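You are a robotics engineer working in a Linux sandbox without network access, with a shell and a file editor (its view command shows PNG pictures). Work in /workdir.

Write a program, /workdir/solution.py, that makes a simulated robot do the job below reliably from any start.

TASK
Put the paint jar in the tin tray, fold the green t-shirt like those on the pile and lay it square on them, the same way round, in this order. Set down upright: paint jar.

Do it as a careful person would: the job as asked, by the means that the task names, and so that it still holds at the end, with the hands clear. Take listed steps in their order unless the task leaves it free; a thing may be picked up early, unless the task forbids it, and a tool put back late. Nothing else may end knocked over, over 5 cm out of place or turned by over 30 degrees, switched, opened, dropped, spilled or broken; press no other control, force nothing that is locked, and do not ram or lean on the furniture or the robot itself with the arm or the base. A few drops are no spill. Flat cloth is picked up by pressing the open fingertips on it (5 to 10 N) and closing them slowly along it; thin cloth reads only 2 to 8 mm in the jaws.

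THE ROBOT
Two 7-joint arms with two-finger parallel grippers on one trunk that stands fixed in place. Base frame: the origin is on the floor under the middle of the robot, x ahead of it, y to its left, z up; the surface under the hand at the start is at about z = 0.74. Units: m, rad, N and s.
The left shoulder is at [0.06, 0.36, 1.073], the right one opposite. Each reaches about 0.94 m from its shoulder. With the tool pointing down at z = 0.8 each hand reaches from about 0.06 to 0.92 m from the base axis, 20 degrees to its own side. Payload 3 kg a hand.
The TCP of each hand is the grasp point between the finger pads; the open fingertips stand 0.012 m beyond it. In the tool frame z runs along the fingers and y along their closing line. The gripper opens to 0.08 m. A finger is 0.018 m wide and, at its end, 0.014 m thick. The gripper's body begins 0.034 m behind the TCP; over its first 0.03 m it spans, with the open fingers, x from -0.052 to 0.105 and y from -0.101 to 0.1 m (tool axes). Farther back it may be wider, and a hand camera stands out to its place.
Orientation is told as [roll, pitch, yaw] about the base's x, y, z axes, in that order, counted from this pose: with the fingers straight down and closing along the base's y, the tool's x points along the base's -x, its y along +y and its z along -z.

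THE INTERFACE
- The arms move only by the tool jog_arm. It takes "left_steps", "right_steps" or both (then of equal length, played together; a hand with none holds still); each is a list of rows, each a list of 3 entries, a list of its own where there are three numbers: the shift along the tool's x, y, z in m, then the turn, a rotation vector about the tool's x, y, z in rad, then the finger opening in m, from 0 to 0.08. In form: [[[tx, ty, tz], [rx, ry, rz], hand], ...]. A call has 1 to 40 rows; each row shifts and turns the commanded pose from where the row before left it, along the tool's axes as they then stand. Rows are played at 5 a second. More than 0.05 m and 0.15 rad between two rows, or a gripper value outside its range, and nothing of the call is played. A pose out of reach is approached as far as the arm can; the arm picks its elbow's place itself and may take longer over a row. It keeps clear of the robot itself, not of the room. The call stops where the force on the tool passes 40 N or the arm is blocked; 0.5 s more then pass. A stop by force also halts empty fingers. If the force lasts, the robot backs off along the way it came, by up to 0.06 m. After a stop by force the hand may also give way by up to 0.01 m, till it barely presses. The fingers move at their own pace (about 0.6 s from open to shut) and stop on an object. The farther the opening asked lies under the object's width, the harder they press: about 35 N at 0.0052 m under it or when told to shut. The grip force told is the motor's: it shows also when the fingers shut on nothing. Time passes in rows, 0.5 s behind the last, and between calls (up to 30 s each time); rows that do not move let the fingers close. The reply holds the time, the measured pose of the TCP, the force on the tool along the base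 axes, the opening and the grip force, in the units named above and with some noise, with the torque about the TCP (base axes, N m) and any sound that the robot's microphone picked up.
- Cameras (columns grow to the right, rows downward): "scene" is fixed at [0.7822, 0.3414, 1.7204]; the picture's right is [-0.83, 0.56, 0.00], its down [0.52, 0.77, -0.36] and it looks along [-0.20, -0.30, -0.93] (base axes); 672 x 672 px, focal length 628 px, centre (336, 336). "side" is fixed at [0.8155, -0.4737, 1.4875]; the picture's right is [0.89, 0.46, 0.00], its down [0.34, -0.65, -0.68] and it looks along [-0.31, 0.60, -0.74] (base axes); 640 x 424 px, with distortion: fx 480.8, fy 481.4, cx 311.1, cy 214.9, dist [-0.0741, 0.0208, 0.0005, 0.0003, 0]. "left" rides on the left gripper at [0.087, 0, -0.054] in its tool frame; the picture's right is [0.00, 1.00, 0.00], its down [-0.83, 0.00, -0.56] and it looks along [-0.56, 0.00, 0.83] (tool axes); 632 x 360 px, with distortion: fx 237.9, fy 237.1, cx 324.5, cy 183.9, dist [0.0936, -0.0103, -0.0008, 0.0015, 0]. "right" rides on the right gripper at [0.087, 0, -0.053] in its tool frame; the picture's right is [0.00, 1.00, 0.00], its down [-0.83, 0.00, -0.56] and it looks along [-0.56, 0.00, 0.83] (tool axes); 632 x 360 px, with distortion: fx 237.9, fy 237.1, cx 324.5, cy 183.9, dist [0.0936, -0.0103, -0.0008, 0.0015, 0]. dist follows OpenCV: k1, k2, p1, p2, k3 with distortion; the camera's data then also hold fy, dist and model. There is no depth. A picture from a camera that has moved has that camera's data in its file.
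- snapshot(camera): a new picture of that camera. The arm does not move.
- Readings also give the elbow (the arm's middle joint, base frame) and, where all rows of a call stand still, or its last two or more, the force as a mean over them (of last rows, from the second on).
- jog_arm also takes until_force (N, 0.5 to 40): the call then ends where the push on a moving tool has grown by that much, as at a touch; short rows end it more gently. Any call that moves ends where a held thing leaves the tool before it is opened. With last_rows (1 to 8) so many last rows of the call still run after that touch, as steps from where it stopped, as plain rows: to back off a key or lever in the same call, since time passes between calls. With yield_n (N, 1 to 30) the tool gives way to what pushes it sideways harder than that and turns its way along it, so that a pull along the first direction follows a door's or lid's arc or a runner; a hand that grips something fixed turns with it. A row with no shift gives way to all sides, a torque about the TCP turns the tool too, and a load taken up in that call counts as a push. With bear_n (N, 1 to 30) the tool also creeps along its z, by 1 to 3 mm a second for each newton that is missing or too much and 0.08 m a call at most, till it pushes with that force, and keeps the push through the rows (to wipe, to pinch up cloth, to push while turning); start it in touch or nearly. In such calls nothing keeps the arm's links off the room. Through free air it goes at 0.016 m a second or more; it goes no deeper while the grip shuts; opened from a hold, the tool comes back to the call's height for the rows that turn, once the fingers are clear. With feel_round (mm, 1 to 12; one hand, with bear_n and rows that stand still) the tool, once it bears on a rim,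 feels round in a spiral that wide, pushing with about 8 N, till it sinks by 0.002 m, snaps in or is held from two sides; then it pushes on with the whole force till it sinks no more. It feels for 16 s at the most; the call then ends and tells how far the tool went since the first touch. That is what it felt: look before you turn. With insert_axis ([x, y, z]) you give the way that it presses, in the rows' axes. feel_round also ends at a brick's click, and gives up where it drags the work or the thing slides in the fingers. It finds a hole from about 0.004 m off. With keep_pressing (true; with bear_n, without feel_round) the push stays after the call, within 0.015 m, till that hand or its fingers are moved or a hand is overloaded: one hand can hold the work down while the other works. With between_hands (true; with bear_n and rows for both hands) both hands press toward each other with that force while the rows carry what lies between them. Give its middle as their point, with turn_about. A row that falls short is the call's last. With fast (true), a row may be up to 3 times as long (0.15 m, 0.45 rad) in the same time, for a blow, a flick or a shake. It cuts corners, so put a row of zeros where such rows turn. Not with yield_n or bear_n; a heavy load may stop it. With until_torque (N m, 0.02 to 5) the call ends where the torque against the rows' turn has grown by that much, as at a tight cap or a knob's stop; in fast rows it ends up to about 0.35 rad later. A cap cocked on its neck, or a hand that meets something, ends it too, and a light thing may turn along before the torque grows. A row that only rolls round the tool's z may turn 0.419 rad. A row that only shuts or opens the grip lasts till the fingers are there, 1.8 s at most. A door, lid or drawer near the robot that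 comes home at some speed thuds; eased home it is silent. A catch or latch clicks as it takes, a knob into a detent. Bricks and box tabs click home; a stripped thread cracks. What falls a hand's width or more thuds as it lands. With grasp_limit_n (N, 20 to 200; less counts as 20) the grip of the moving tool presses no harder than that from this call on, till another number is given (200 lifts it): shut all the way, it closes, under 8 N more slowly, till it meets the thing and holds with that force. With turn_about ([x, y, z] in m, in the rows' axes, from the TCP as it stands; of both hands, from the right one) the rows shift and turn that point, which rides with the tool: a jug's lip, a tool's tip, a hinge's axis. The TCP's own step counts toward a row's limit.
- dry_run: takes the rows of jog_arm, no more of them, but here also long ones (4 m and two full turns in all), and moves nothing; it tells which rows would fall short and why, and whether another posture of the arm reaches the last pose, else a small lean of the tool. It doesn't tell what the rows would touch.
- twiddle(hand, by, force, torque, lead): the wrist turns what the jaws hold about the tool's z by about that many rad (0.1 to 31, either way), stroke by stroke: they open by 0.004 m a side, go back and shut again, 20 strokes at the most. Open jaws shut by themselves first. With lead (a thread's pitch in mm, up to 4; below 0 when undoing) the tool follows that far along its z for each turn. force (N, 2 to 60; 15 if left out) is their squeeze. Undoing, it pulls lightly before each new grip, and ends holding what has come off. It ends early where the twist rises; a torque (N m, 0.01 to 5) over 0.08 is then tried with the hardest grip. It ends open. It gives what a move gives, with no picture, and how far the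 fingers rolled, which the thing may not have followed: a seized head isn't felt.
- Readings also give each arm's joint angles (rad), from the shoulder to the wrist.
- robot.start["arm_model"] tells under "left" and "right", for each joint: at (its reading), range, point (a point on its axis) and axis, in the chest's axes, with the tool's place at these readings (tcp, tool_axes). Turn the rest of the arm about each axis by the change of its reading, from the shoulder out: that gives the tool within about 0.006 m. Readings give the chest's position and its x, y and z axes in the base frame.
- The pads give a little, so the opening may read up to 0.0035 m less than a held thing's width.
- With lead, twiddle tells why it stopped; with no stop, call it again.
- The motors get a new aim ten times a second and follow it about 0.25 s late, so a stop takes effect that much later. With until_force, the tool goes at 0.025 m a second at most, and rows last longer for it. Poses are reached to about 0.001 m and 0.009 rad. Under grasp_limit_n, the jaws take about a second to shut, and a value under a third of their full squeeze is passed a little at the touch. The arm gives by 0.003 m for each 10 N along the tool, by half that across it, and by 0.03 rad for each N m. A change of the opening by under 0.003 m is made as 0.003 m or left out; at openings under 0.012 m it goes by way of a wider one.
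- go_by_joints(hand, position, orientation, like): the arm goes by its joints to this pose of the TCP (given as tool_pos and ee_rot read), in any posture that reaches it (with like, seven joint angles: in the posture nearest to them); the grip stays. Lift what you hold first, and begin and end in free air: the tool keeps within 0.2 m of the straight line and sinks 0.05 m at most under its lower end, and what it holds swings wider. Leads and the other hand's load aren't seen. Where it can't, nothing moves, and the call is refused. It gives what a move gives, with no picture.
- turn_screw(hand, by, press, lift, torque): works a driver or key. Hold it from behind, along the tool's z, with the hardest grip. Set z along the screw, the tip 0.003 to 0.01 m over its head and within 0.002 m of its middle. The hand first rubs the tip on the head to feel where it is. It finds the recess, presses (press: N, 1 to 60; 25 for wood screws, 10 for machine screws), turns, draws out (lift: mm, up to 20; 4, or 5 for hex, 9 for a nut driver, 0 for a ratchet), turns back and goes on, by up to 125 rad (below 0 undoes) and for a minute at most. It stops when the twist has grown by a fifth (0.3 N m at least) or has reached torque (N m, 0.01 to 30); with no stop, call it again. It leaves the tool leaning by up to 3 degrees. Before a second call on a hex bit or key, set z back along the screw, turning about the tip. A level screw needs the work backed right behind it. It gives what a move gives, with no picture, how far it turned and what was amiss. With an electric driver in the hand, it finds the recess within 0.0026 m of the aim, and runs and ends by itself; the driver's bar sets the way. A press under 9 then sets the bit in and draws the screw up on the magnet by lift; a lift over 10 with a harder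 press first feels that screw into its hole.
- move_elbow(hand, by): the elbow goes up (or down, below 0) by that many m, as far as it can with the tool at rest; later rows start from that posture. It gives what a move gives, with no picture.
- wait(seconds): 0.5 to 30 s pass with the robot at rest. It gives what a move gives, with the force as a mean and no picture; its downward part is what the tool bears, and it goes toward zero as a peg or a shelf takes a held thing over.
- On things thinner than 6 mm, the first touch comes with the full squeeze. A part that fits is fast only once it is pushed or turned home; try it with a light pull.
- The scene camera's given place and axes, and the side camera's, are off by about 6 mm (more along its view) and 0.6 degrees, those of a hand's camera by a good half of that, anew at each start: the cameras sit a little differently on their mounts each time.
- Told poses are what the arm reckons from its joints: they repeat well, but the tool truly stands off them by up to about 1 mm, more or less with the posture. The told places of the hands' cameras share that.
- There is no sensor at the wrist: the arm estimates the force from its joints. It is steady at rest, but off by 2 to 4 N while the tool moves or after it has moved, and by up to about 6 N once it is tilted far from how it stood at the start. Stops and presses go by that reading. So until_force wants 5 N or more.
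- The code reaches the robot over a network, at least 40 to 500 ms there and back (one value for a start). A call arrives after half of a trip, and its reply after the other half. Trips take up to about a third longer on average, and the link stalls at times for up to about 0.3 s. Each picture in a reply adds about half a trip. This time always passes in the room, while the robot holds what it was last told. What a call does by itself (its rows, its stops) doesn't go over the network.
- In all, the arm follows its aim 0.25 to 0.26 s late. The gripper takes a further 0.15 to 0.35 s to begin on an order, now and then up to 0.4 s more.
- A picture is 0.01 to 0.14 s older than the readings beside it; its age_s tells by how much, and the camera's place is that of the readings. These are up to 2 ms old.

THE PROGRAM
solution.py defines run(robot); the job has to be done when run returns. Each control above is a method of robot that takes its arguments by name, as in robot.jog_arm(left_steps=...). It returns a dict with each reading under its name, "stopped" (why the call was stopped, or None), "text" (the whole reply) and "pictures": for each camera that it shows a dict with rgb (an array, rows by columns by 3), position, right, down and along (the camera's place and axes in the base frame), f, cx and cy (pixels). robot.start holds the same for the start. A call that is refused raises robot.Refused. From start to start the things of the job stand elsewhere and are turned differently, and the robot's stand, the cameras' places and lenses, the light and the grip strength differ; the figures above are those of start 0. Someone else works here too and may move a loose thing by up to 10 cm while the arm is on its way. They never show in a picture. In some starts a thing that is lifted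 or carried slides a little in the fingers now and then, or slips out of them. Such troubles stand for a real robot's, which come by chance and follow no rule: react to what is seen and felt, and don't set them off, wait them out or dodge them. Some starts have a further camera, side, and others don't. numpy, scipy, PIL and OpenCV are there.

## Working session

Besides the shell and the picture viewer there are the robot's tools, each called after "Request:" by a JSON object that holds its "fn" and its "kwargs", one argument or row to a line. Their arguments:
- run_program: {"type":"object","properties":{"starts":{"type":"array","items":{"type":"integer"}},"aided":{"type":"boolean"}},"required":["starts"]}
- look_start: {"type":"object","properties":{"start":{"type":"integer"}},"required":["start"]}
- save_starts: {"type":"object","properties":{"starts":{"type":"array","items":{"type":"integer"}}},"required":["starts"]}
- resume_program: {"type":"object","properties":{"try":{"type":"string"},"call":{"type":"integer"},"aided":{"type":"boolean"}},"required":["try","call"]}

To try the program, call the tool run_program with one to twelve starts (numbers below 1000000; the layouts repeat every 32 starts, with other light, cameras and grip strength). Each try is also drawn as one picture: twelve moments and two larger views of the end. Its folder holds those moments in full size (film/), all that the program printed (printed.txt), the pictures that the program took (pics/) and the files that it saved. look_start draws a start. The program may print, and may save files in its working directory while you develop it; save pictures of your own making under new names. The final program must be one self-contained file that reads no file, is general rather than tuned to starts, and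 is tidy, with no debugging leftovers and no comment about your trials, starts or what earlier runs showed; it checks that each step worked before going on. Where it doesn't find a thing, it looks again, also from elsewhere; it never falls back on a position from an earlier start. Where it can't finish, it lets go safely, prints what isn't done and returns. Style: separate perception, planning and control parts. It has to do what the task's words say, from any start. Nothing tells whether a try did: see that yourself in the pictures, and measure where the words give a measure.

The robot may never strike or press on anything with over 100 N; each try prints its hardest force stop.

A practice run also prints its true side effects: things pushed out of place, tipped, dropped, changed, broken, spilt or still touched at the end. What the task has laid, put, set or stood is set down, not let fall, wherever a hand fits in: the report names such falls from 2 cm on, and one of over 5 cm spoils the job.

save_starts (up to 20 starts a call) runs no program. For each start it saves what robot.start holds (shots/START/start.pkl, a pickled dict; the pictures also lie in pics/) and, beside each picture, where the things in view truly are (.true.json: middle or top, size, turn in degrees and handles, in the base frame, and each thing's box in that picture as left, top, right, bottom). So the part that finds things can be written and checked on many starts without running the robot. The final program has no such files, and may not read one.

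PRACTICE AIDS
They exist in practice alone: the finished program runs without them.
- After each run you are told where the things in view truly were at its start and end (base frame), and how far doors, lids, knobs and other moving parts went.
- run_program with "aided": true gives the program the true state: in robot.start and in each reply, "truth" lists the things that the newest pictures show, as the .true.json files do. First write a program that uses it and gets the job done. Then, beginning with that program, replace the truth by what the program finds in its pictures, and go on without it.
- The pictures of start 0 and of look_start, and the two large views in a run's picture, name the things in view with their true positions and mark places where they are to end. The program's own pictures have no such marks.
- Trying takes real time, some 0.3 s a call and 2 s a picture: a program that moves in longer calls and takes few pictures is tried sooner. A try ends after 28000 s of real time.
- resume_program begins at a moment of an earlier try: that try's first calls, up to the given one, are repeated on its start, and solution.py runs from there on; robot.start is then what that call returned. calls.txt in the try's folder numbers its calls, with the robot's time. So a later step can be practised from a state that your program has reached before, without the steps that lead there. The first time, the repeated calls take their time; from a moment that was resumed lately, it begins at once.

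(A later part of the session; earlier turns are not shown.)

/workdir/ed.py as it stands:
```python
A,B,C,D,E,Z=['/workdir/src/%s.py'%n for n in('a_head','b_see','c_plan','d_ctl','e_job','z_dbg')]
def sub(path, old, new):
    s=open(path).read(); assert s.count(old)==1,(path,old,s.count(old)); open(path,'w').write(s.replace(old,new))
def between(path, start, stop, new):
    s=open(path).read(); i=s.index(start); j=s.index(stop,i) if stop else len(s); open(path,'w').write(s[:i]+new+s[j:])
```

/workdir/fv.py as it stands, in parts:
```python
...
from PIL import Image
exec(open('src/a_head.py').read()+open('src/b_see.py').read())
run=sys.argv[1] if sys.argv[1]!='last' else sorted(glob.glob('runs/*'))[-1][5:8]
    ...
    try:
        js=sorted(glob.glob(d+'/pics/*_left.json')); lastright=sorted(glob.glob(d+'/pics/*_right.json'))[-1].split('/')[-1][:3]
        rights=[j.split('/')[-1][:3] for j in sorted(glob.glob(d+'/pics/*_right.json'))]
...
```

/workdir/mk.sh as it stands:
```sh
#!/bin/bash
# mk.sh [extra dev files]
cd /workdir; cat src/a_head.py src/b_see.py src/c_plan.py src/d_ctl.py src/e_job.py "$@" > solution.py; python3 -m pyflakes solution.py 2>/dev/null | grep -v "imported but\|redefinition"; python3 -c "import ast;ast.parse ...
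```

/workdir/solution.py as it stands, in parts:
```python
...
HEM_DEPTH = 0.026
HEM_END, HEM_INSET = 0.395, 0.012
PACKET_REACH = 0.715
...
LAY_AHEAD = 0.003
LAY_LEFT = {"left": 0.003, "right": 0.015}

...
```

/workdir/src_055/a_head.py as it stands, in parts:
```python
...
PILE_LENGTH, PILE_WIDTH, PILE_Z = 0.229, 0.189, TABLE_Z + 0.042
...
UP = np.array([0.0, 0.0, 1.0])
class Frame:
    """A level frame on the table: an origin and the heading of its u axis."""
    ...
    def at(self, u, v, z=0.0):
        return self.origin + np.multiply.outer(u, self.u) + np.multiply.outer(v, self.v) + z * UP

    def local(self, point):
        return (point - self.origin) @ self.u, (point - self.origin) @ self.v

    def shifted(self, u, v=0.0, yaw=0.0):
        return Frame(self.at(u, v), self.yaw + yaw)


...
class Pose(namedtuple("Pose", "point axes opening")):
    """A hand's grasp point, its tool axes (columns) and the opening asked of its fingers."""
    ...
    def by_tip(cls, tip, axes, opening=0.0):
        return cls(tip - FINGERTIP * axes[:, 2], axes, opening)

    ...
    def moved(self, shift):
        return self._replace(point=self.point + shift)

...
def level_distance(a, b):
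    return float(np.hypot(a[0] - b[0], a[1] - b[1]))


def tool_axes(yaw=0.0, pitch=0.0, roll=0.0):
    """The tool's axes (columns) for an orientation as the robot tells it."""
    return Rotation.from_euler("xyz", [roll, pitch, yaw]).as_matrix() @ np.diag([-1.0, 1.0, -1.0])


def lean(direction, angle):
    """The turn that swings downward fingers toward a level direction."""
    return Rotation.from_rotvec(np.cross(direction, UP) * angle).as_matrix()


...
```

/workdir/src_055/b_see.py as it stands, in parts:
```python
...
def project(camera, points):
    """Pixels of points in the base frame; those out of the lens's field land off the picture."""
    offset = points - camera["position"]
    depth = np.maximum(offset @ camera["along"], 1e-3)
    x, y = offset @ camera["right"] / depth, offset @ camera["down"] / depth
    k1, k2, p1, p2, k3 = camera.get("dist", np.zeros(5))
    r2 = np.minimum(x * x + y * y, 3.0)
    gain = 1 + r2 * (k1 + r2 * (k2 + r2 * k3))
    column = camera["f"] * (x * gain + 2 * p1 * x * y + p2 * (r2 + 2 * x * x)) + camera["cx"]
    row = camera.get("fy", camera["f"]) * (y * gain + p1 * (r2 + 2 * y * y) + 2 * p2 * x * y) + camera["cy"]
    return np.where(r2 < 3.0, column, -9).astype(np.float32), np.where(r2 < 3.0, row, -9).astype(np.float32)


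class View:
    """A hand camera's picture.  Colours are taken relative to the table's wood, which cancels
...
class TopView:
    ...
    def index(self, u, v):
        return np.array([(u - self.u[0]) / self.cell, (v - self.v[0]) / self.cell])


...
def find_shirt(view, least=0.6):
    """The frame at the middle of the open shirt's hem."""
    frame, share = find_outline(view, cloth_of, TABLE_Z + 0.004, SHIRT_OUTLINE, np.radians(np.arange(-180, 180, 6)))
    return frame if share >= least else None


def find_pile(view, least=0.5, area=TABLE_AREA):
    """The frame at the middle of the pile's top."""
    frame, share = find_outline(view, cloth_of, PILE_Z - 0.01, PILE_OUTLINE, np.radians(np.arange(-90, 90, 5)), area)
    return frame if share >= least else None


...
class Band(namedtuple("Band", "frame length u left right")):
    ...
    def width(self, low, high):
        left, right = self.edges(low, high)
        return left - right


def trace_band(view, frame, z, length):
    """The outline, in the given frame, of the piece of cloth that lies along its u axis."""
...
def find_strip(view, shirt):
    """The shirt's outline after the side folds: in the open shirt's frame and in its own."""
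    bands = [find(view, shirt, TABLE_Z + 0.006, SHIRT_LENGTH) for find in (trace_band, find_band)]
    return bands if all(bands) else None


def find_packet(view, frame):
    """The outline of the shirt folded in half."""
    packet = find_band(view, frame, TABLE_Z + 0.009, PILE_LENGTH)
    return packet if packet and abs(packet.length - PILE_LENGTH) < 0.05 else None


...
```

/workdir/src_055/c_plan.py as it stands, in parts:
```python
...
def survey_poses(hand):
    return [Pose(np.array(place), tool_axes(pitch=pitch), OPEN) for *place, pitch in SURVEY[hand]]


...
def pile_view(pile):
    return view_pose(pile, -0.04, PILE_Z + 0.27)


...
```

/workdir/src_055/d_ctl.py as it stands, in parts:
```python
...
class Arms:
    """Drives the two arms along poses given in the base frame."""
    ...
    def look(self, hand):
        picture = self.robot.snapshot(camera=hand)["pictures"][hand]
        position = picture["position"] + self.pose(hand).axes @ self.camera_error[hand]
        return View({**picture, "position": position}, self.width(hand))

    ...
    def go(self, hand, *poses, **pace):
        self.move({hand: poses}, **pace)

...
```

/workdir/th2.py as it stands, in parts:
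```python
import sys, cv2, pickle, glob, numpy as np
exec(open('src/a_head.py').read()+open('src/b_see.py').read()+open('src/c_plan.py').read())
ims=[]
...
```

View /workdir/tmp/a.png

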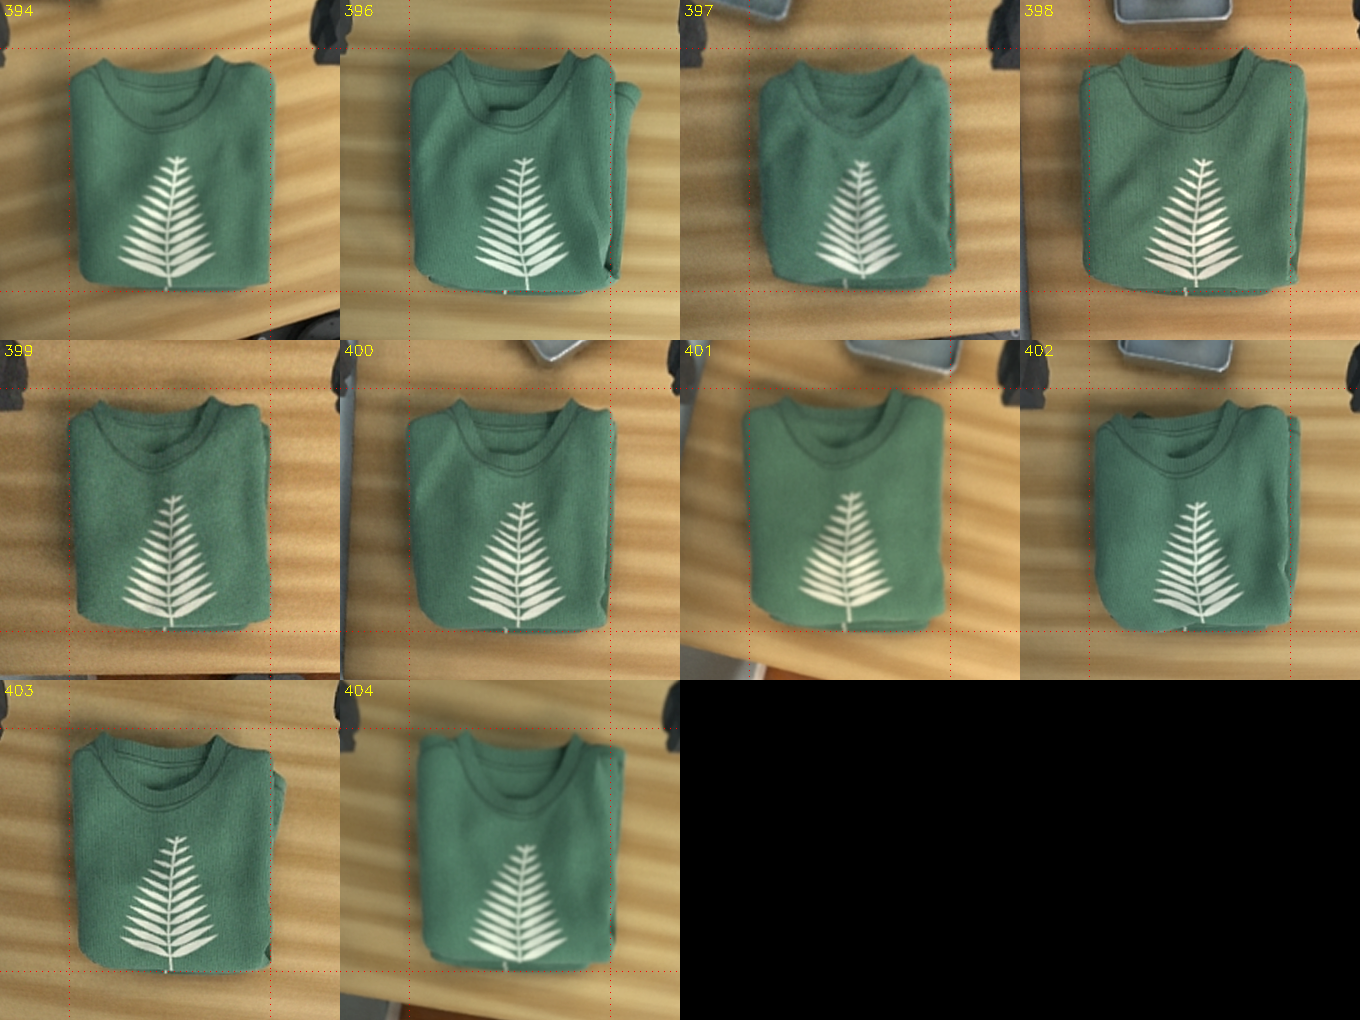

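```bash
cd /workdir; cat > st.py <<'EOF'
# st.py run start...: strip, packet, and laid views
import sys, cv2, json, glob, numpy as np
from PIL import Image
exec(open('src/a_head.py').read()+open('src/b_see.py').read()+open('src/c_plan.py').read())
def load(j):
    p={k:(np.array(v) if isinstance(v,list) else v) for k,v in json.load(open(j)).items()}
    p['rgb']=np.array(Image.open(j[:-4]+'png').convert('RGB')); return p
def top(p,F,z,u0,u1,v,N):
    U,V=np.meshgrid(np.linspace(u1,u0,N),np.linspace(v,-v,int(N*2*v/(u1-u0))),indexing='ij')
    im=np.ascontiguousarray(cv2.remap(p['rgb'],*project(p,F.at(U,V,z)),cv2.INTER_CUBIC)[...,::-1])
    return np.clip(im*(130/max(30,np.median(im[...,1])))**0.8,0,255).astype(np.uint8)
rows=[]
for name in sys.argv[1:]:
    d=sorted(glob.glob('runs/*_start%s'%name))[-1]
    R=sorted(glob.glob(d+'/pics/*_right.json')); num=lambda j:int(j.split('/')[-1][:3])
    shirt=None
    for j in R[1:]:
        s=find_shirt(View(load(j),0.08))
        if s: shirt,k=s,j
    later=[j for j in R if num(j)>num(k)]
    ims=[]; N=330
    ps=load(later[-2]); ims.append(top(ps,shirt,0.746,-0.03,0.47,0.16,N))
    pp=load(later[-1]); 
    strip=find_strip(View(ps,0.08),shirt)
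    c=pp['position']; F=Frame(c,strip[1].frame.yaw if strip else shirt.yaw).shifted(0.05)
    ims.append(top(pp,F,0.749,-0.16,0.16,0.14,N))
    js=sorted(glob.glob(d+'/pics/*_left.json'))
    over=[j for j in js if abs(json.load(open(j))['position'][2]-1.132)<0.012 and num(j)>num(later[-1])]
    P=find_pile(View(load(over[2]),0.08))
    laid=over[3:]
    for j in (laid[0],laid[min(1,len(laid)-1)],laid[-1]): ims.append(top(load(j),P,0.797,-0.16,0.16,0.14,N))
    im=np.hstack(ims); cv2.putText(im,name+' n%d'%len(laid),(3,15),0,0.5,(0,255,255),1); rows.append(im)
cv2.imwrite('tmp/a.png',np.vstack(rows))
EOF
python3 st.py 396 403 402 394
```

```text
(no output)
```

View /workdir/tmp/a.png

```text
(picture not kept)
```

```bash
cd /workdir; cat src/z_dbg.py; ls dev; tail -22 runs/056_start396/calls.txt | tr '\n' ';'; diff <(cat src/a_head.py src/b_see.py src/c_plan.py src/d_ctl.py src/e_job.py) runs/056_start396/solution.py && echo same
```

```text
# ======== development only ========
import pickle, sys, functools, traceback
_S = dict(n=0, tag="start", arms=None)
def _fmt(x):
    if isinstance(x, Frame): return "F(%.3f %.3f %.1f)" % (x.origin[0], x.origin[1], np.degrees(x.yaw))
    if isinstance(x, Band): return "B(len %.3f w %.3f %.3f)" % (x.length, x.width(0.01, 0.05), x.width(x.length - 0.09, x.length - 0.04))
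    if isinstance(x, float): return "%.3f" % x
    return ""
_LOG = open("log.txt", "w")
def _log(*a): print(*a, file=_LOG, flush=True)
_look, _jog = Arms.look, Arms.jog
def look(self, hand):
    r = self.robot.snapshot(camera=hand); p = r["pictures"][hand]; v = View({**p, "position": p["position"] + self.pose(hand).axes @ self.camera_error[hand]}, self.width(hand)); _S["n"] += 1
    if "truth" in r: pickle.dump(r["truth"], open("t%02d_%s.pkl" % (_S["n"], _S["tag"]), "wb"))
    pickle.dump((v.camera, self.width(hand)), open("v%02d_%s.pkl" % (_S["n"], _S["tag"]), "wb"))
    return v
def jog(self, rows, **o):
    _S["arms"] = self; _jog(self, rows, **o); s = self.state; g = self.gap(rows[-1])
    _log("%6.1f %-14s n%-2d %s gap %.3f" % (s["clock"], _S["tag"], len(rows), o or "", g), *["%s %s w%.4f F%s" % (h[0], np.round(s[h + "_tool_pos"], 3), s[h + "_width"], np.round(s[h + "_wrist_force"]).astype(int)) for h in rows[0]], "el %.2f" % s["left_elbow"][1], "q", *[" ".join("%.1f" % s[h + "_joint angles"][i] for i in (0, 2, 4, 5)) + " |" for h in rows[0]], (s["stopped"] or "")[:80])
    if (g > 0.012 and not o) or (s["stopped"] and "until_force" not in o): _log(s["text"][:600]); _S["bad"] = _S.get("bad", 0) + 1; _S["bad"] < 5 and print("!", _S["tag"], s["clock"], "gap %.3f" % g, (s["stopped"] or "")[:70])
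_swing0 = Arms.swing
def swing(self, hand, pose):
    _swing0(self, hand, pose); _log("%6.1f %-14s swing %s" % (self.state["clock"], _S["tag"], hand), self.state[hand + "_joint angles"], self.state["text"][:80].replace("\n", " "))
_move0 = Arms.move
def move(self, *a, **k):
    _move0(self, *a, **k)
    if _S["tag"] == "lay_on_pile" and "truth" in self.robot.start and globals().get("STAGES"):
        _S["m"] = _S.get("m", 0) + 1
        if _S["m"] <= 3:
            r = self.robot.snapshot(camera="scene"); pickle.dump((r["truth"], {h: self.pose(h).tip for h in HANDS}), open("s%d.pkl" % _S["m"], "wb"))
Arms.look, Arms.jog, Arms.swing, Arms.move = look, jog, swing, move
def _wrap(name, show=False):
    f = globals()[name]
    def g(*a, **k):
        old = _S["tag"]; _S["tag"] = name
        try: r = f(*a, **k)
        finally: _S["tag"] = old
        _S[name] = r
        if name == "measure_pile": _S["lay_on_pile"] = r[0]
        if name == "lay_on_pile": _S[name] = a[2]
        if show: _S.setdefault("line", []).append(_fmt(r))
        _log("==", name, _fmt(r))
        pickle.dump({k: (v.frame.origin, v.frame.yaw) if isinstance(v, Band) else (v.origin, v.yaw) for k, v in _S.items() if isinstance(v, (Band, Frame))}, open("frames.pkl", "wb"))
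        return r
    globals()[name] = g
for _n in "put_jar_in_tray grip_jar set_jar_down bring_in_reach draw_in fold_side lift_edge lay_on_pile smooth measure_pile push_pile stack calibrate".split(): _wrap(_n)
for _n in "fold_sides fold_in_half".split(): _wrap(_n, True)
_run = run
def run(robot):
    if "VARIANTS" in globals():
        k = int(abs(robot.start["left_tool_pos"][0]) * 1e4 + abs(robot.start["right_tool_pos"][1]) * 1e4) % len(VARIANTS)
        if "start_id" in globals(): k = ORDER.index(start_id(robot)) % len(VARIANTS)
        globals().update(VARIANTS[k])
        print("variant", VARIANTS[k])
    _run(robot)
    print(*_S.get("line", []), *[np.round(1000 * e) for e in _S["arms"].camera_error.values()])
air.py
base.py
cloth.py
common2.py
e1.py
e10.py
e11.py
e12.py
e13.py
e14.py
e15.py
e16.py
e17.py
e18.py
e19.py
e2.py
e20.py
e21.py
e22.py
e23.py
e24.py
e3.py
e30.py
e31.py
e32.py
e4.py
e5.py
e6.py
e7.py
e8.py
e9.py
edges_probe.py
front_probe.py
ids.py
laydata.py
layouts.py
mkids.py
right_probe.py
t.py
truth.py
turn.py
wall_probe.py
72 131.4 s jog_arm;73 133.7 s jog_arm;74 135.3 s jog_arm;75 136.8 s jog_arm;76 139.2 s jog_arm;77 141.5 s jog_arm;78 142.5 s jog_arm;79 144.3 s jog_arm;80 146.7 s jog_arm;81 149.0 s jog_arm;82 149.8 s jog_arm;83 151.4 s jog_arm;84 151.6 s snapshot;85 153.6 s jog_arm;86 156.0 s jog_arm;87 157.6 s jog_arm;88 158.7 s jog_arm;89 160.3 s jog_arm;90 160.5 s snapshot;91 161.8 s jog_arm;92 162.0 s snapshot;93 162.3 s snapshot;same
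```

```bash
cd /workdir; cat > prof.py <<'EOF'
# prof.py runs...: right/left outline beyond the pile's half width along u, at the end
import sys, cv2, json, glob, numpy as np
from PIL import Image
from multiprocessing import Pool
exec(open('src/a_head.py').read()+open('src/b_see.py').read())
def load(j):
    p={k:(np.array(v) if isinstance(v,list) else v) for k,v in json.load(open(j)).items()}
    p['rgb']=np.array(Image.open(j[:-4]+'png').convert('RGB')); return p
def one(d):
    try:
        num=lambda j:int(j.split('/')[-1][:3])
        js=sorted(glob.glob(d+'/pics/*_left.json')); R=sorted(glob.glob(d+'/pics/*_right.json'))
        over=[j for j in js if abs(json.load(open(j))['position'][2]-1.132)<0.012 and num(j)>num(R[-1])]
        before,after=load(over[2]),load(over[-1])
        P=find_pile(View(before,0.08)); out=[]
        for p in (before,after):
            b=trace_band(View(p,0.08),P.shifted(-PILE_LENGTH/2),PILE_Z+0.005,PILE_LENGTH); u=b.u+P.local(b.frame.origin)[0]
            for e in (-b.right,b.left):
                out.append([1000*(e[(u>lo)&(u<lo+0.04)].max()-PILE_WIDTH/2) for lo in (-0.1,-0.06,-0.02,0.02,0.06)])
        f=lambda a:' '.join('%3.0f'%x for x in a)
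        return "%s  R0 %s | R1 %s || L0 %s | L1 %s   P (%.4f,%.4f),%.4f"%(d[5:].replace('start',''),f(out[0]),f(out[2]),f(out[1]),f(out[3]),*P.origin[:2],P.yaw)
    except Exception as e: return d+repr(e)
print('\n'.join(Pool(4).map(one,[d for r in sys.argv[1:] for d in sorted(glob.glob('runs/%s*'%r))])))
EOF
python3 prof.py 053 055 056
```

```text
053_353  R0 -13 -10  -9  -8 -10 | R1 -12  -8  -2   3   5 || L0 -12  -9  -7  -6  -6 | L1   3   5   4   7   7   P (0.5346,0.3801),0.0066
053_355  R0 -13 -11  -8  -7  -8 | R1   0   0   1   0   0 || L0 -12  -9  -7  -7  -7 | L1   5   6   6   6   5   P (0.5160,0.3420),-0.1572
053_356  R0 -13 -12  -9  -8 -11 | R1   1   1   1   2   1 || L0 -13 -10  -8  -7  -7 | L1 -13  -8  -4  -1  -0   P (0.4927,0.4103),-0.0068
053_361  R0 -14 -12  -9  -9 -10 | R1   2   5   6   8   8 || L0 -14 -10  -9  -7  -7 | L1  -7  -3  -0   2   3   P (0.4894,0.3497),0.1871
053_363  R0 -10   5  19  19 -13 | R1  -3   6  20  20   5 || L0 -11  -9  -7  -6  -6 | L1   5   5   6   6   6   P (0.5739,0.3762),0.1895
053_364  R0 -11 -10  -7  -6  -8 | R1   9   8   7   8   9 || L0 -12  -8  -6  -6  -6 | L1   2   2   3   5   6   P (0.5649,0.3271),0.0234
053_365  R0 -12  -9  -7  -5  -7 | R1  18  14  13  12  12 || L0 -11  -7  -7  -6  -6 | L1  -5  -4  -1   1   1   P (0.4281,0.2847),-0.0966
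053_371  R0 -14 -12  -9  -9 -10 | R1   9  11  13  14  16 || L0 -13 -10  -9  -8  -8 | L1 -11  -7  -7  -5  -5   P (0.4848,0.2203),0.1031
053_372  R0 -12 -10  -8  -7  -8 | R1   8  10  11  13  13 || L0 -12  -9  -7  -6  -6 | L1  -8  -8  -6  -4  -4   P (0.5179,0.2269),0.1616
053_374  R0 -12 -10  -8  -6  -7 | R1   6   3   3   3   1 || L0 -12  -8  -7  -6  -6 | L1  -5  -0   5   6   7   P (0.4199,0.2863),-0.0788
053_379  R0 -12 -10  -8  -7  -8 | R1  -3  -2   1   7  12 || L0 -12  -9  -7  -6  -6 | L1   8  11  12  12  12   P (0.5693,0.4952),0.1599
053_383  R0 -13 -11  -9  -7 -10 | R1   4   5   7  10  13 || L0 -11  -9  -7  -7  -6 | L1  -4  -3  -2  -1  -1   P (0.4203,0.3092),-0.0517
055_384  R0 -12 -10  -8  -7  -8 | R1   6   6   6   7   8 || L0 -12  -9  -7  -6  -6 | L1  -9  -4  -1  -0   2   P (0.5087,0.2802),-0.0248
055_385  R0 -12 -10  -7  -6  -7 | R1   6   8   9  11  15 || L0 -12  -8  -7  -6  -6 | L1  -0   3   6   6   7   P (0.5409,0.3791),0.0179
055_386  R0 -12 -10  -8  -7  -8 | R1   0  -3  -3  -3  -1 || L0 -12  -9  -7  -6  -6 | L1   1   6   7   7   7   P (0.5233,0.3711),0.1414
055_387  R0 -11 -10  -7  -6  -7 | R1  -2   0   3   7  10 || L0 -12  -8  -7  -5  -5 | L1   9  10  11  11  11   P (0.5192,0.3448),-0.1620
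055_388  R0 -13 -11  -9  -7  -9 | R1  -3  -1   2   4   5 || L0 -13  -9  -8  -8  -8 | L1 -13 -10  -7  -4  -0   P (0.4955,0.4039),0.0034
055_389  R0 -12 -10  -8  -7  -9 | R1   4   4   3   2   3 || L0 -12  -9  -7  -6  -6 | L1  -1   2   4   4   4   P (0.5614,0.2998),0.1977
055_390  R0 -10  -9  -7  -5  -7 | R1  10   9   8   9  10 || L0 -11  -7  -6  -5  -5 | L1  -6  -5  -2  -1  -1   P (0.5275,0.2429),-0.1594
055_391  R0 -12 -10  -8  -7  -9 | R1   0   6  11  14  15 || L0 -12  -9  -8  -6  -6 | L1  -0   1   2  -0  -1   P (0.5075,0.3161),0.1226
055_392  R0 -11  -9  -7  -6  -7 | R1   3   3   2   1   2 || L0 -12  -8  -7  -6  -5 | L1  -1   1   3   5   7   P (0.5236,0.3370),0.2991
055_393  R0 -11  -9  -7  -6  -8 | R1   1   1   0   1   1 || L0 -11  -8  -7  -6  -6 | L1  -6  -2   4   7   9   P (0.4892,0.3591),0.1826
055_395  R0 -13 -11  -9  -7 -10 | R1  -3  -3  -5  -7  -7 || L0 -13  -9  -8  -7  -7 | L1 -14 -10  -5  -0   2   P (0.5642,0.3628),-0.1532
055_411  R0 -12 -10  -8  -7  -7 | R1  -1  -2   0   2   3 || L0 -11  -8  -6  -5  -5 | L1  -3  -2  -1  -0   1   P (0.5794,0.4914),0.1567
056_394  R0 -12 -10  -8  -7  -8 | R1   1   4   5   6   6 || L0 -13  -9  -8  -6  -6 | L1  -6  -3  -0   2   4   P (0.4803,0.3596),-0.2973
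056_396  R0 -10  -8  -6  -4  -5 | R1  14  16  17  23  31 || L0 -10  -7  -5  -5  -5 | L1  -2   1   2   2   2   P (0.5746,0.3236),0.0253
056_397  R0 -15 -13 -10 -10 -12 | R1   7   7   5   2   1 || L0 -13 -10  -9  -9  -9 | L1 -10  -8  -6  -6  -6   P (0.4289,0.2910),-0.1008
056_398  R0  -9  -7  -5  -4  -4 | R1  12  15  16  18  18 || L0 -10  -7  -5  -3  -3 | L1   9  11  11  12  13   P (0.4880,0.3659),-0.0494
056_399  R0 -12 -10  -8  -7  -9 | R1   2   2  -1   2   2 || L0 -12  -9  -7  -7  -6 | L1  -5  -1   1   4   5   P (0.5070,0.3094),-0.0079
056_400  R0 -11  -9  -7  -6  -7 | R1   2   4   5   7   7 || L0 -11  -8  -7  -6  -5 | L1  -3   3   5   6   6   P (0.4716,0.3669),0.0365
056_401  R0 -13 -11  -9  -7 -10 | R1  -4  -5  -7  -6  -5 || L0 -13  -9  -8  -7  -7 | L1  -0   3   6   8   9   P (0.4188,0.3462),0.2369
056_402  R0 -13 -11  -9  -7  -9 | R1   7  10  11  11  11 || L0 -13  -9  -8  -7  -7 | L1  -3  -2  -2  -2  -3   P (0.5365,0.2934),-0.0002
056_403  R0 -11  -9  -7  -5  -6 | R1   3   3   7  14  15 || L0 -11  -7  -7  -5  -5 | L1  -6  -4  -1  -0  -0   P (0.4838,0.2256),0.0961
056_404  R0 -13 -11  -9  -8 -10 | R1   7   7  10  13  15 || L0 -13  -9  -8  -6  -6 | L1 -10  -7  -5  -5  -5   P (0.5150,0.2262),0.1604
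```

```bash
cd /workdir; cat > dev/tuck1.py <<'EOF'


PILES = [((0.5746,0.3236),0.0253), ((0.4838,0.2256),0.0961), ((0.4880,0.3659),-0.0494), ((0.5409,0.3791),0.0179)]
def profile(arms, pile, tag):
    arms.go("left", pile_view(pile)); view = arms.look("left")
    b = trace_band(view, pile.shifted(-PILE_LENGTH/2), PILE_Z+0.005, PILE_LENGTH); u = b.u + pile.local(b.frame.origin)[0]
    print(tag, *[" ".join("%3.0f" % (1000*(e[(u>lo)&(u<lo+0.04)].max()-PILE_WIDTH/2)) for lo in (-0.1,-0.06,-0.02,0.02,0.06))+" |" for e in (-b.right, b.left)])
    U,V=np.meshgrid(np.linspace(.16,-.16,400),np.linspace(.16,-.16,400),indexing='ij')
    p=view.camera; im=cv2.remap(p['rgb'],*project(p,pile.at(U,V,0.79)),cv2.INTER_CUBIC)[...,::-1]
    IMS.append(np.clip(im*(130/max(30,np.median(im[...,1])))**0.8,0,255).astype(np.uint8)); cv2.imwrite("tuck.png", np.hstack(IMS))
IMS = []
def run(robot):
    arms = Arms(robot)
    arms.go("left", survey_poses("left")[0])
    seen = find_pile(arms.look("left"), 0.2)
    pile = min((Frame(*p) for p in PILES), key=lambda f: level_distance(f.origin, seen.origin))
    profile(arms, pile, "before")
    for u, inward in ((0.06, 0.0), (0.06, 0.006)):
        axes = tool_axes(pile.yaw + np.pi / 2)
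        at = lambda gap: Pose.by_tip(pile.at(u, -(PILE_WIDTH / 2 + 0.009 + gap), PILE_Z - 0.012), axes, 0.025)
        arms.go("left", at(0.04).moved(0.06 * UP), at(0.04))
        arms.go("left", at(-inward), step=0.006)
        print(arms.state["left_wrist_force"])
        arms.go("left", at(0.015), at(0.015).moved(0.08 * UP))
        profile(arms, pile, "after ")
EOF
./mk.sh dev/tuck1.py
```

```text
(no output)
```

Request:
{"fn": "resume_program", "kwargs": {
  "try": "056_start396",
  "call": 93
}}

```text
start 396: the program ran to its end; ended at 186 s after 14 calls; force stops 0; side effects: none; picture: runs/057_start396/film.png
truly, at the start (base frame, m): paint jar middle [0.801, 0.166, 0.764], turned 95.0 degrees; tin tray top [0.859, 0.311, 0.744], turned -101.0 degrees; green t-shirt middle [0.641, -0.193, 0.742], its own corners (two of the hem, then the upper outer ends) [[0.419, -0.371, 0.742], [0.401, -0.039, 0.742], [0.742, 0.065, 0.744], [0.769, -0.439, 0.743]], the middle of its top edge [0.844, -0.182, 0.742], 100% lying open; folded green t-shirt middle [0.572, 0.329, 0.771], turned -89.0 degrees; folded green t-shirt middle [0.571, 0.321, 0.75], turned -91.0 degrees; tin tray middle [0.859, 0.311, 0.75], turned -101.0 degrees
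truly, at the end (base frame, m): paint jar middle [0.863, 0.306, 0.768], turned 95.0 degrees; tin tray top [0.859, 0.311, 0.744], turned -101.0 degrees; green t-shirt middle [0.559, 0.324, 0.793], its own corners (two of the hem, then the upper outer ends) [[0.656, 0.401, 0.783], [0.628, 0.236, 0.783], [0.586, 0.374, 0.792], [0.57, 0.292, 0.783]], the middle of its top edge [0.67, 0.332, 0.785], 29% lying open; folded green t-shirt middle [0.571, 0.333, 0.771], turned -87.0 degrees; folded green t-shirt middle [0.571, 0.321, 0.75], turned -91.0 degrees; tin tray middle [0.859, 0.311, 0.75], turned -101.0 degrees
before  14  16  17  23  30 |  -2   1   3   2   2 |
[0.0, -1.1, -0.3]
after   14  17  18  23  27 |  -2   1   2   3   3 |
[0.3, -2.2, 0.0]
after   11  13  14  13  18 |  -0   5   7   8   8 |
```

View /workdir/runs/057_start396/tuck.png

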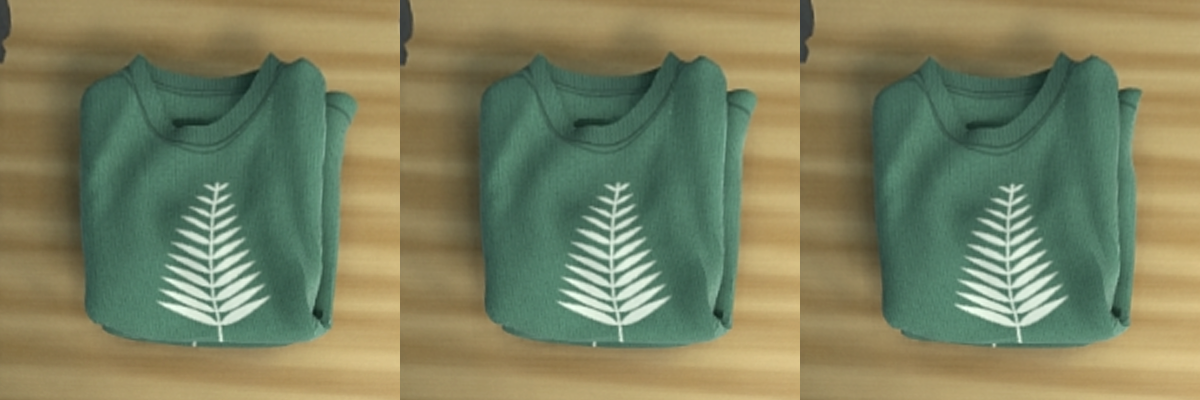

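```bash
cd /workdir; python3 - <<'EOF'
s=open('dev/tuck1.py').read()
a=s.index('    for u, inward in')
s=s[:a]+'''    for u, inward in ((0.065, 0.012), (0.065, 0.02)):
        axes = lean(pile.v, 0.35) @ tool_axes(pile.yaw + np.pi / 2)
        at = lambda gap, z: Pose.by_tip(pile.at(u, -(PILE_WIDTH / 2 + 0.009 + gap), PILE_Z + z), axes, 0.02)
        arms.go("left", at(0.04, 0.06), at(0.04, -0.015))
        arms.go("left", at(0.008, -0.012), at(0.0, 0.003), at(-inward, 0.004), step=0.005)
        print(arms.state["left_wrist_force"])
        arms.go("left", at(0.03, 0.008), at(0.03, 0.08), step=0.02)
        profile(arms, pile, "after ")
'''
open('dev/tuck1.py','w').write(s)
EOF
./mk.sh dev/tuck1.py
```

```text
(no output)
```

Request:
{"fn": "resume_program", "kwargs": {
  "try": "056_start396",
  "call": 93
}}

```text
start 396: the program ran to its end; ended at 191 s after 14 calls; force stops 0; side effects: none; picture: runs/058_start396/film.png
truly, at the start (base frame, m): paint jar middle [0.801, 0.166, 0.764], turned 95.0 degrees; tin tray top [0.859, 0.311, 0.744], turned -101.0 degrees; green t-shirt middle [0.641, -0.193, 0.742], its own corners (two of the hem, then the upper outer ends) [[0.419, -0.371, 0.742], [0.401, -0.039, 0.742], [0.742, 0.065, 0.744], [0.769, -0.439, 0.743]], the middle of its top edge [0.844, -0.182, 0.742], 100% lying open; folded green t-shirt middle [0.572, 0.329, 0.771], turned -89.0 degrees; folded green t-shirt middle [0.571, 0.321, 0.75], turned -91.0 degrees; tin tray middle [0.859, 0.311, 0.75], turned -101.0 degrees
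truly, at the end (base frame, m): paint jar middle [0.863, 0.306, 0.768], turned 95.0 degrees; tin tray top [0.859, 0.311, 0.744], turned -101.0 degrees; green t-shirt middle [0.56, 0.321, 0.793], its own corners (two of the hem, then the upper outer ends) [[0.659, 0.395, 0.783], [0.627, 0.24, 0.792], [0.588, 0.37, 0.792], [0.57, 0.288, 0.783]], the middle of its top edge [0.673, 0.325, 0.787], 29% lying open; folded green t-shirt middle [0.572, 0.329, 0.771], turned -89.0 degrees; folded green t-shirt middle [0.571, 0.321, 0.75], turned -91.0 degrees; tin tray middle [0.859, 0.311, 0.75], turned -101.0 degrees
before  14  16  17  23  30 |  -2   1   3   2   2 |
[0.0, 0.1, 1.5]
after   14  17  19  22  26 |  -2   1   2   3   3 |
[-0.7, 0.3, 1.0]
after   14  17  19  19  26 |  -2   1   2   2   2 |
```

View /workdir/runs/058_start396/tuck.png

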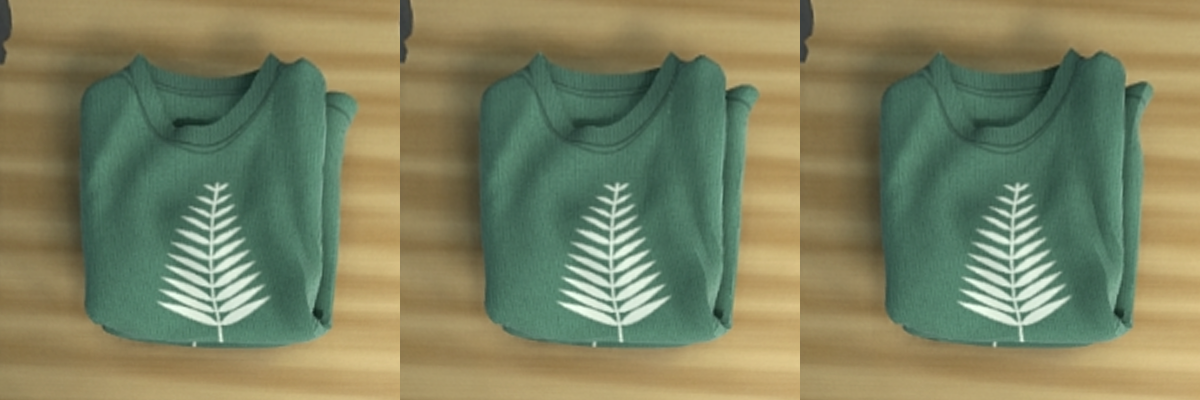

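```bash
cd /workdir; ./mk.sh; cat > pk.py <<'EOF'
# pk.py runs...: far half of each packet, sorted by the final overhang on the right
import sys, cv2, json, glob, numpy as np
from PIL import Image
from multiprocessing import Pool
exec(open('src/a_head.py').read()+open('src/b_see.py').read()+open('src/c_plan.py').read())
def load(j):
    p={k:(np.array(v) if isinstance(v,list) else v) for k,v in json.load(open(j)).items()}
    p['rgb']=np.array(Image.open(j[:-4]+'png').convert('RGB')); return p
def one(d):
    num=lambda j:int(j.split('/')[-1][:3])
    js=sorted(glob.glob(d+'/pics/*_left.json')); R=sorted(glob.glob(d+'/pics/*_right.json'))
    over=[j for j in js if abs(json.load(open(j))['position'][2]-1.132)<0.012 and num(j)>num(R[-1])]
    P=find_pile(View(load(over[2]),0.08)); e=[]
    for j in (over[2],over[-1]):
        b=trace_band(View(load(j),0.08),P.shifted(-PILE_LENGTH/2),PILE_Z+0.005,PILE_LENGTH); u=b.u+P.local(b.frame.origin)[0]
        e.append(1000*(-b.right[(u>0.04)&(u<0.1)]).max())
    pp=load(R[-1]); yaw=np.arctan2(-pp['down'][1],-pp['down'][0]); r=pp['right']; yaw=np.arctan2(r[1],r[0])-np.pi/2
    F=Frame(pp['position'],yaw).shifted(0.0)
    k=find_packet(View(pp,0.08),F.shifted(-0.01))
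    N=220
    U,V=np.meshgrid(np.linspace(.25,-.01,N),np.linspace(.13,-.13,N),indexing='ij')
    im=np.ascontiguousarray(cv2.remap(pp['rgb'],*project(pp,k.frame.at(U,V,0.749)),cv2.INTER_CUBIC)[...,::-1]).astype(float)
    im=np.clip(im*(135/np.median(im[60:160,60:160,1])),0,255).astype(np.uint8)
    s=e[1]-e[0]-7
    cv2.putText(im,'%s %+.0f w%.0f'%(d[-3:],s,1000*k.width(0.03,k.length-0.04)),(3,N-4),0,0.5,(0,0,255),1)
    return s,im
R=sorted(Pool(4).map(one,[d for r in sys.argv[1:] for d in sorted(glob.glob('runs/%s*'%r)) if '363' not in d]),key=lambda r:-r[0])
ims=[r[1] for r in R]; k=7
while len(ims)%k: ims.append(0*ims[0])
cv2.imwrite('tmp/a.png',np.vstack([np.hstack(ims[i:i+k]) for i in range(0,len(ims),k)]))
EOF
python3 pk.py 053 055 056
```

```text
(no output)
```

View /workdir/tmp/a.png

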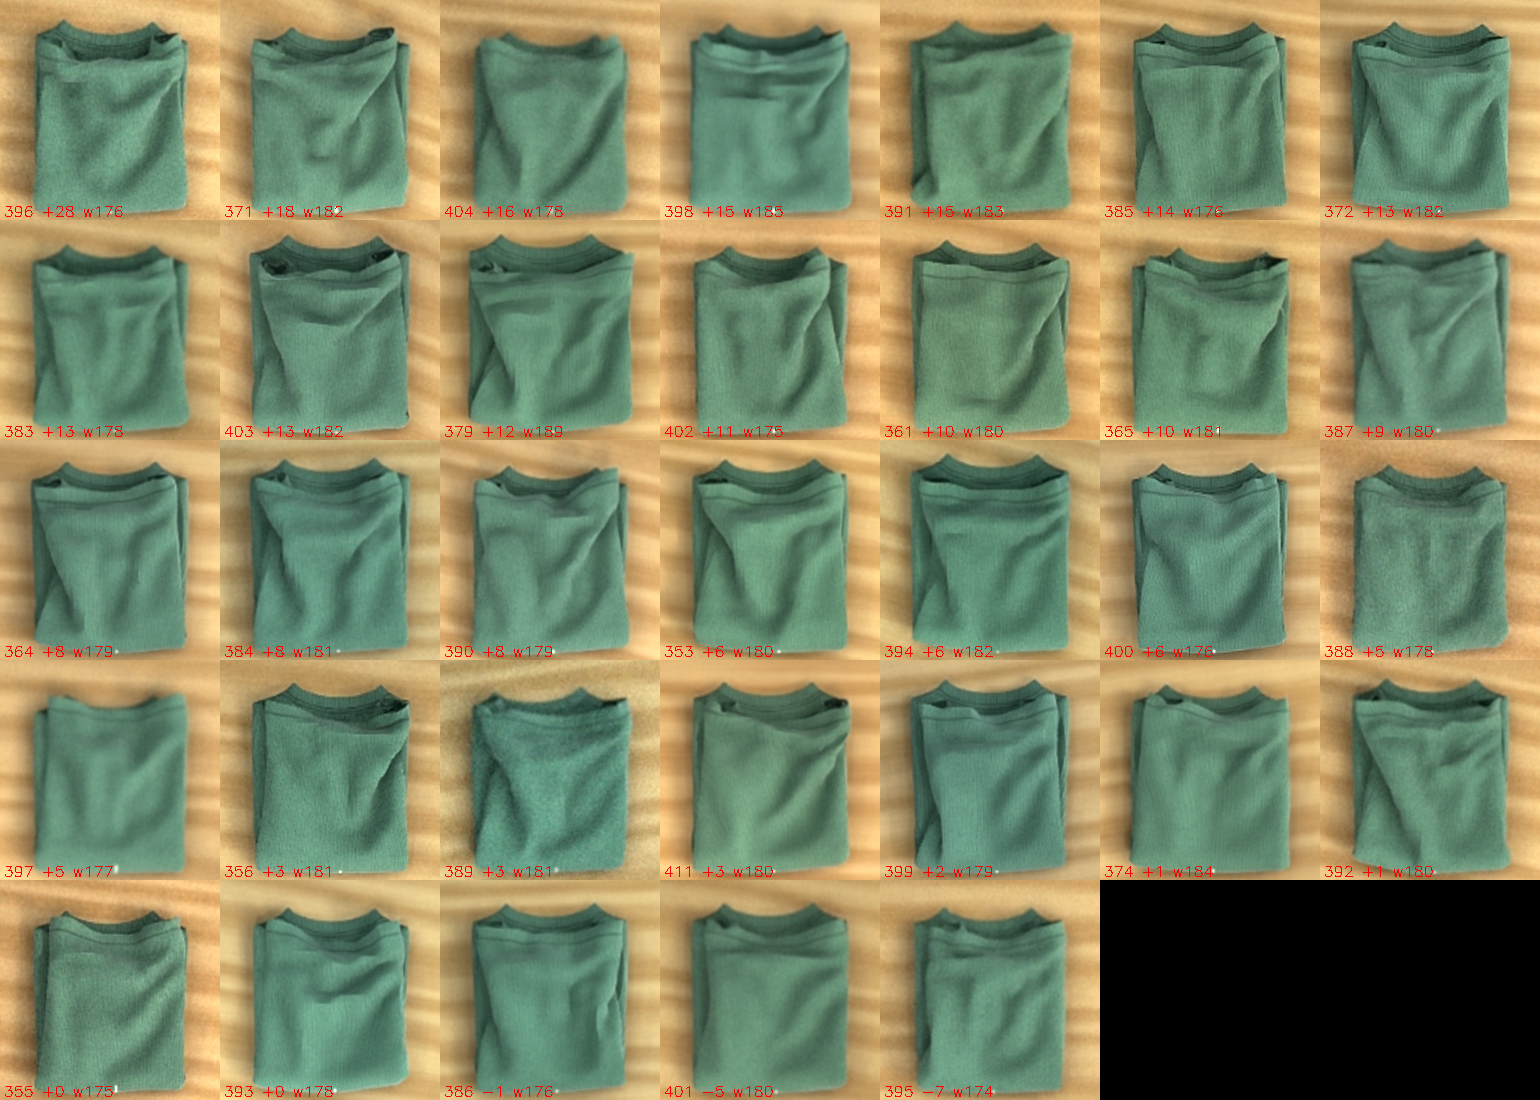

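```bash
cd /workdir; cat > /tmp/e9.py <<'EOF'
exec(open('/workdir/ed.py').read())
sub(C, "HEM_END, HEM_INSET = 0.395, 0.012", "HEM_END, HEM_INSET = 0.395, 0.016")
sub(C, 'LAY_LEFT = {"left": 0.003, "right": 0.015}', 'LAY_LEFT = {"left": 0.005, "right": 0.016}')
EOF
python3 /tmp/e9.py; ./mk.sh; diff solution.py runs/056_start396/solution.py
```

```text
573c573
< HEM_END, HEM_INSET = 0.395, 0.016
---
> HEM_END, HEM_INSET = 0.395, 0.012
621c621
< LAY_LEFT = {"left": 0.005, "right": 0.016}
---
> LAY_LEFT = {"left": 0.003, "right": 0.015}
```

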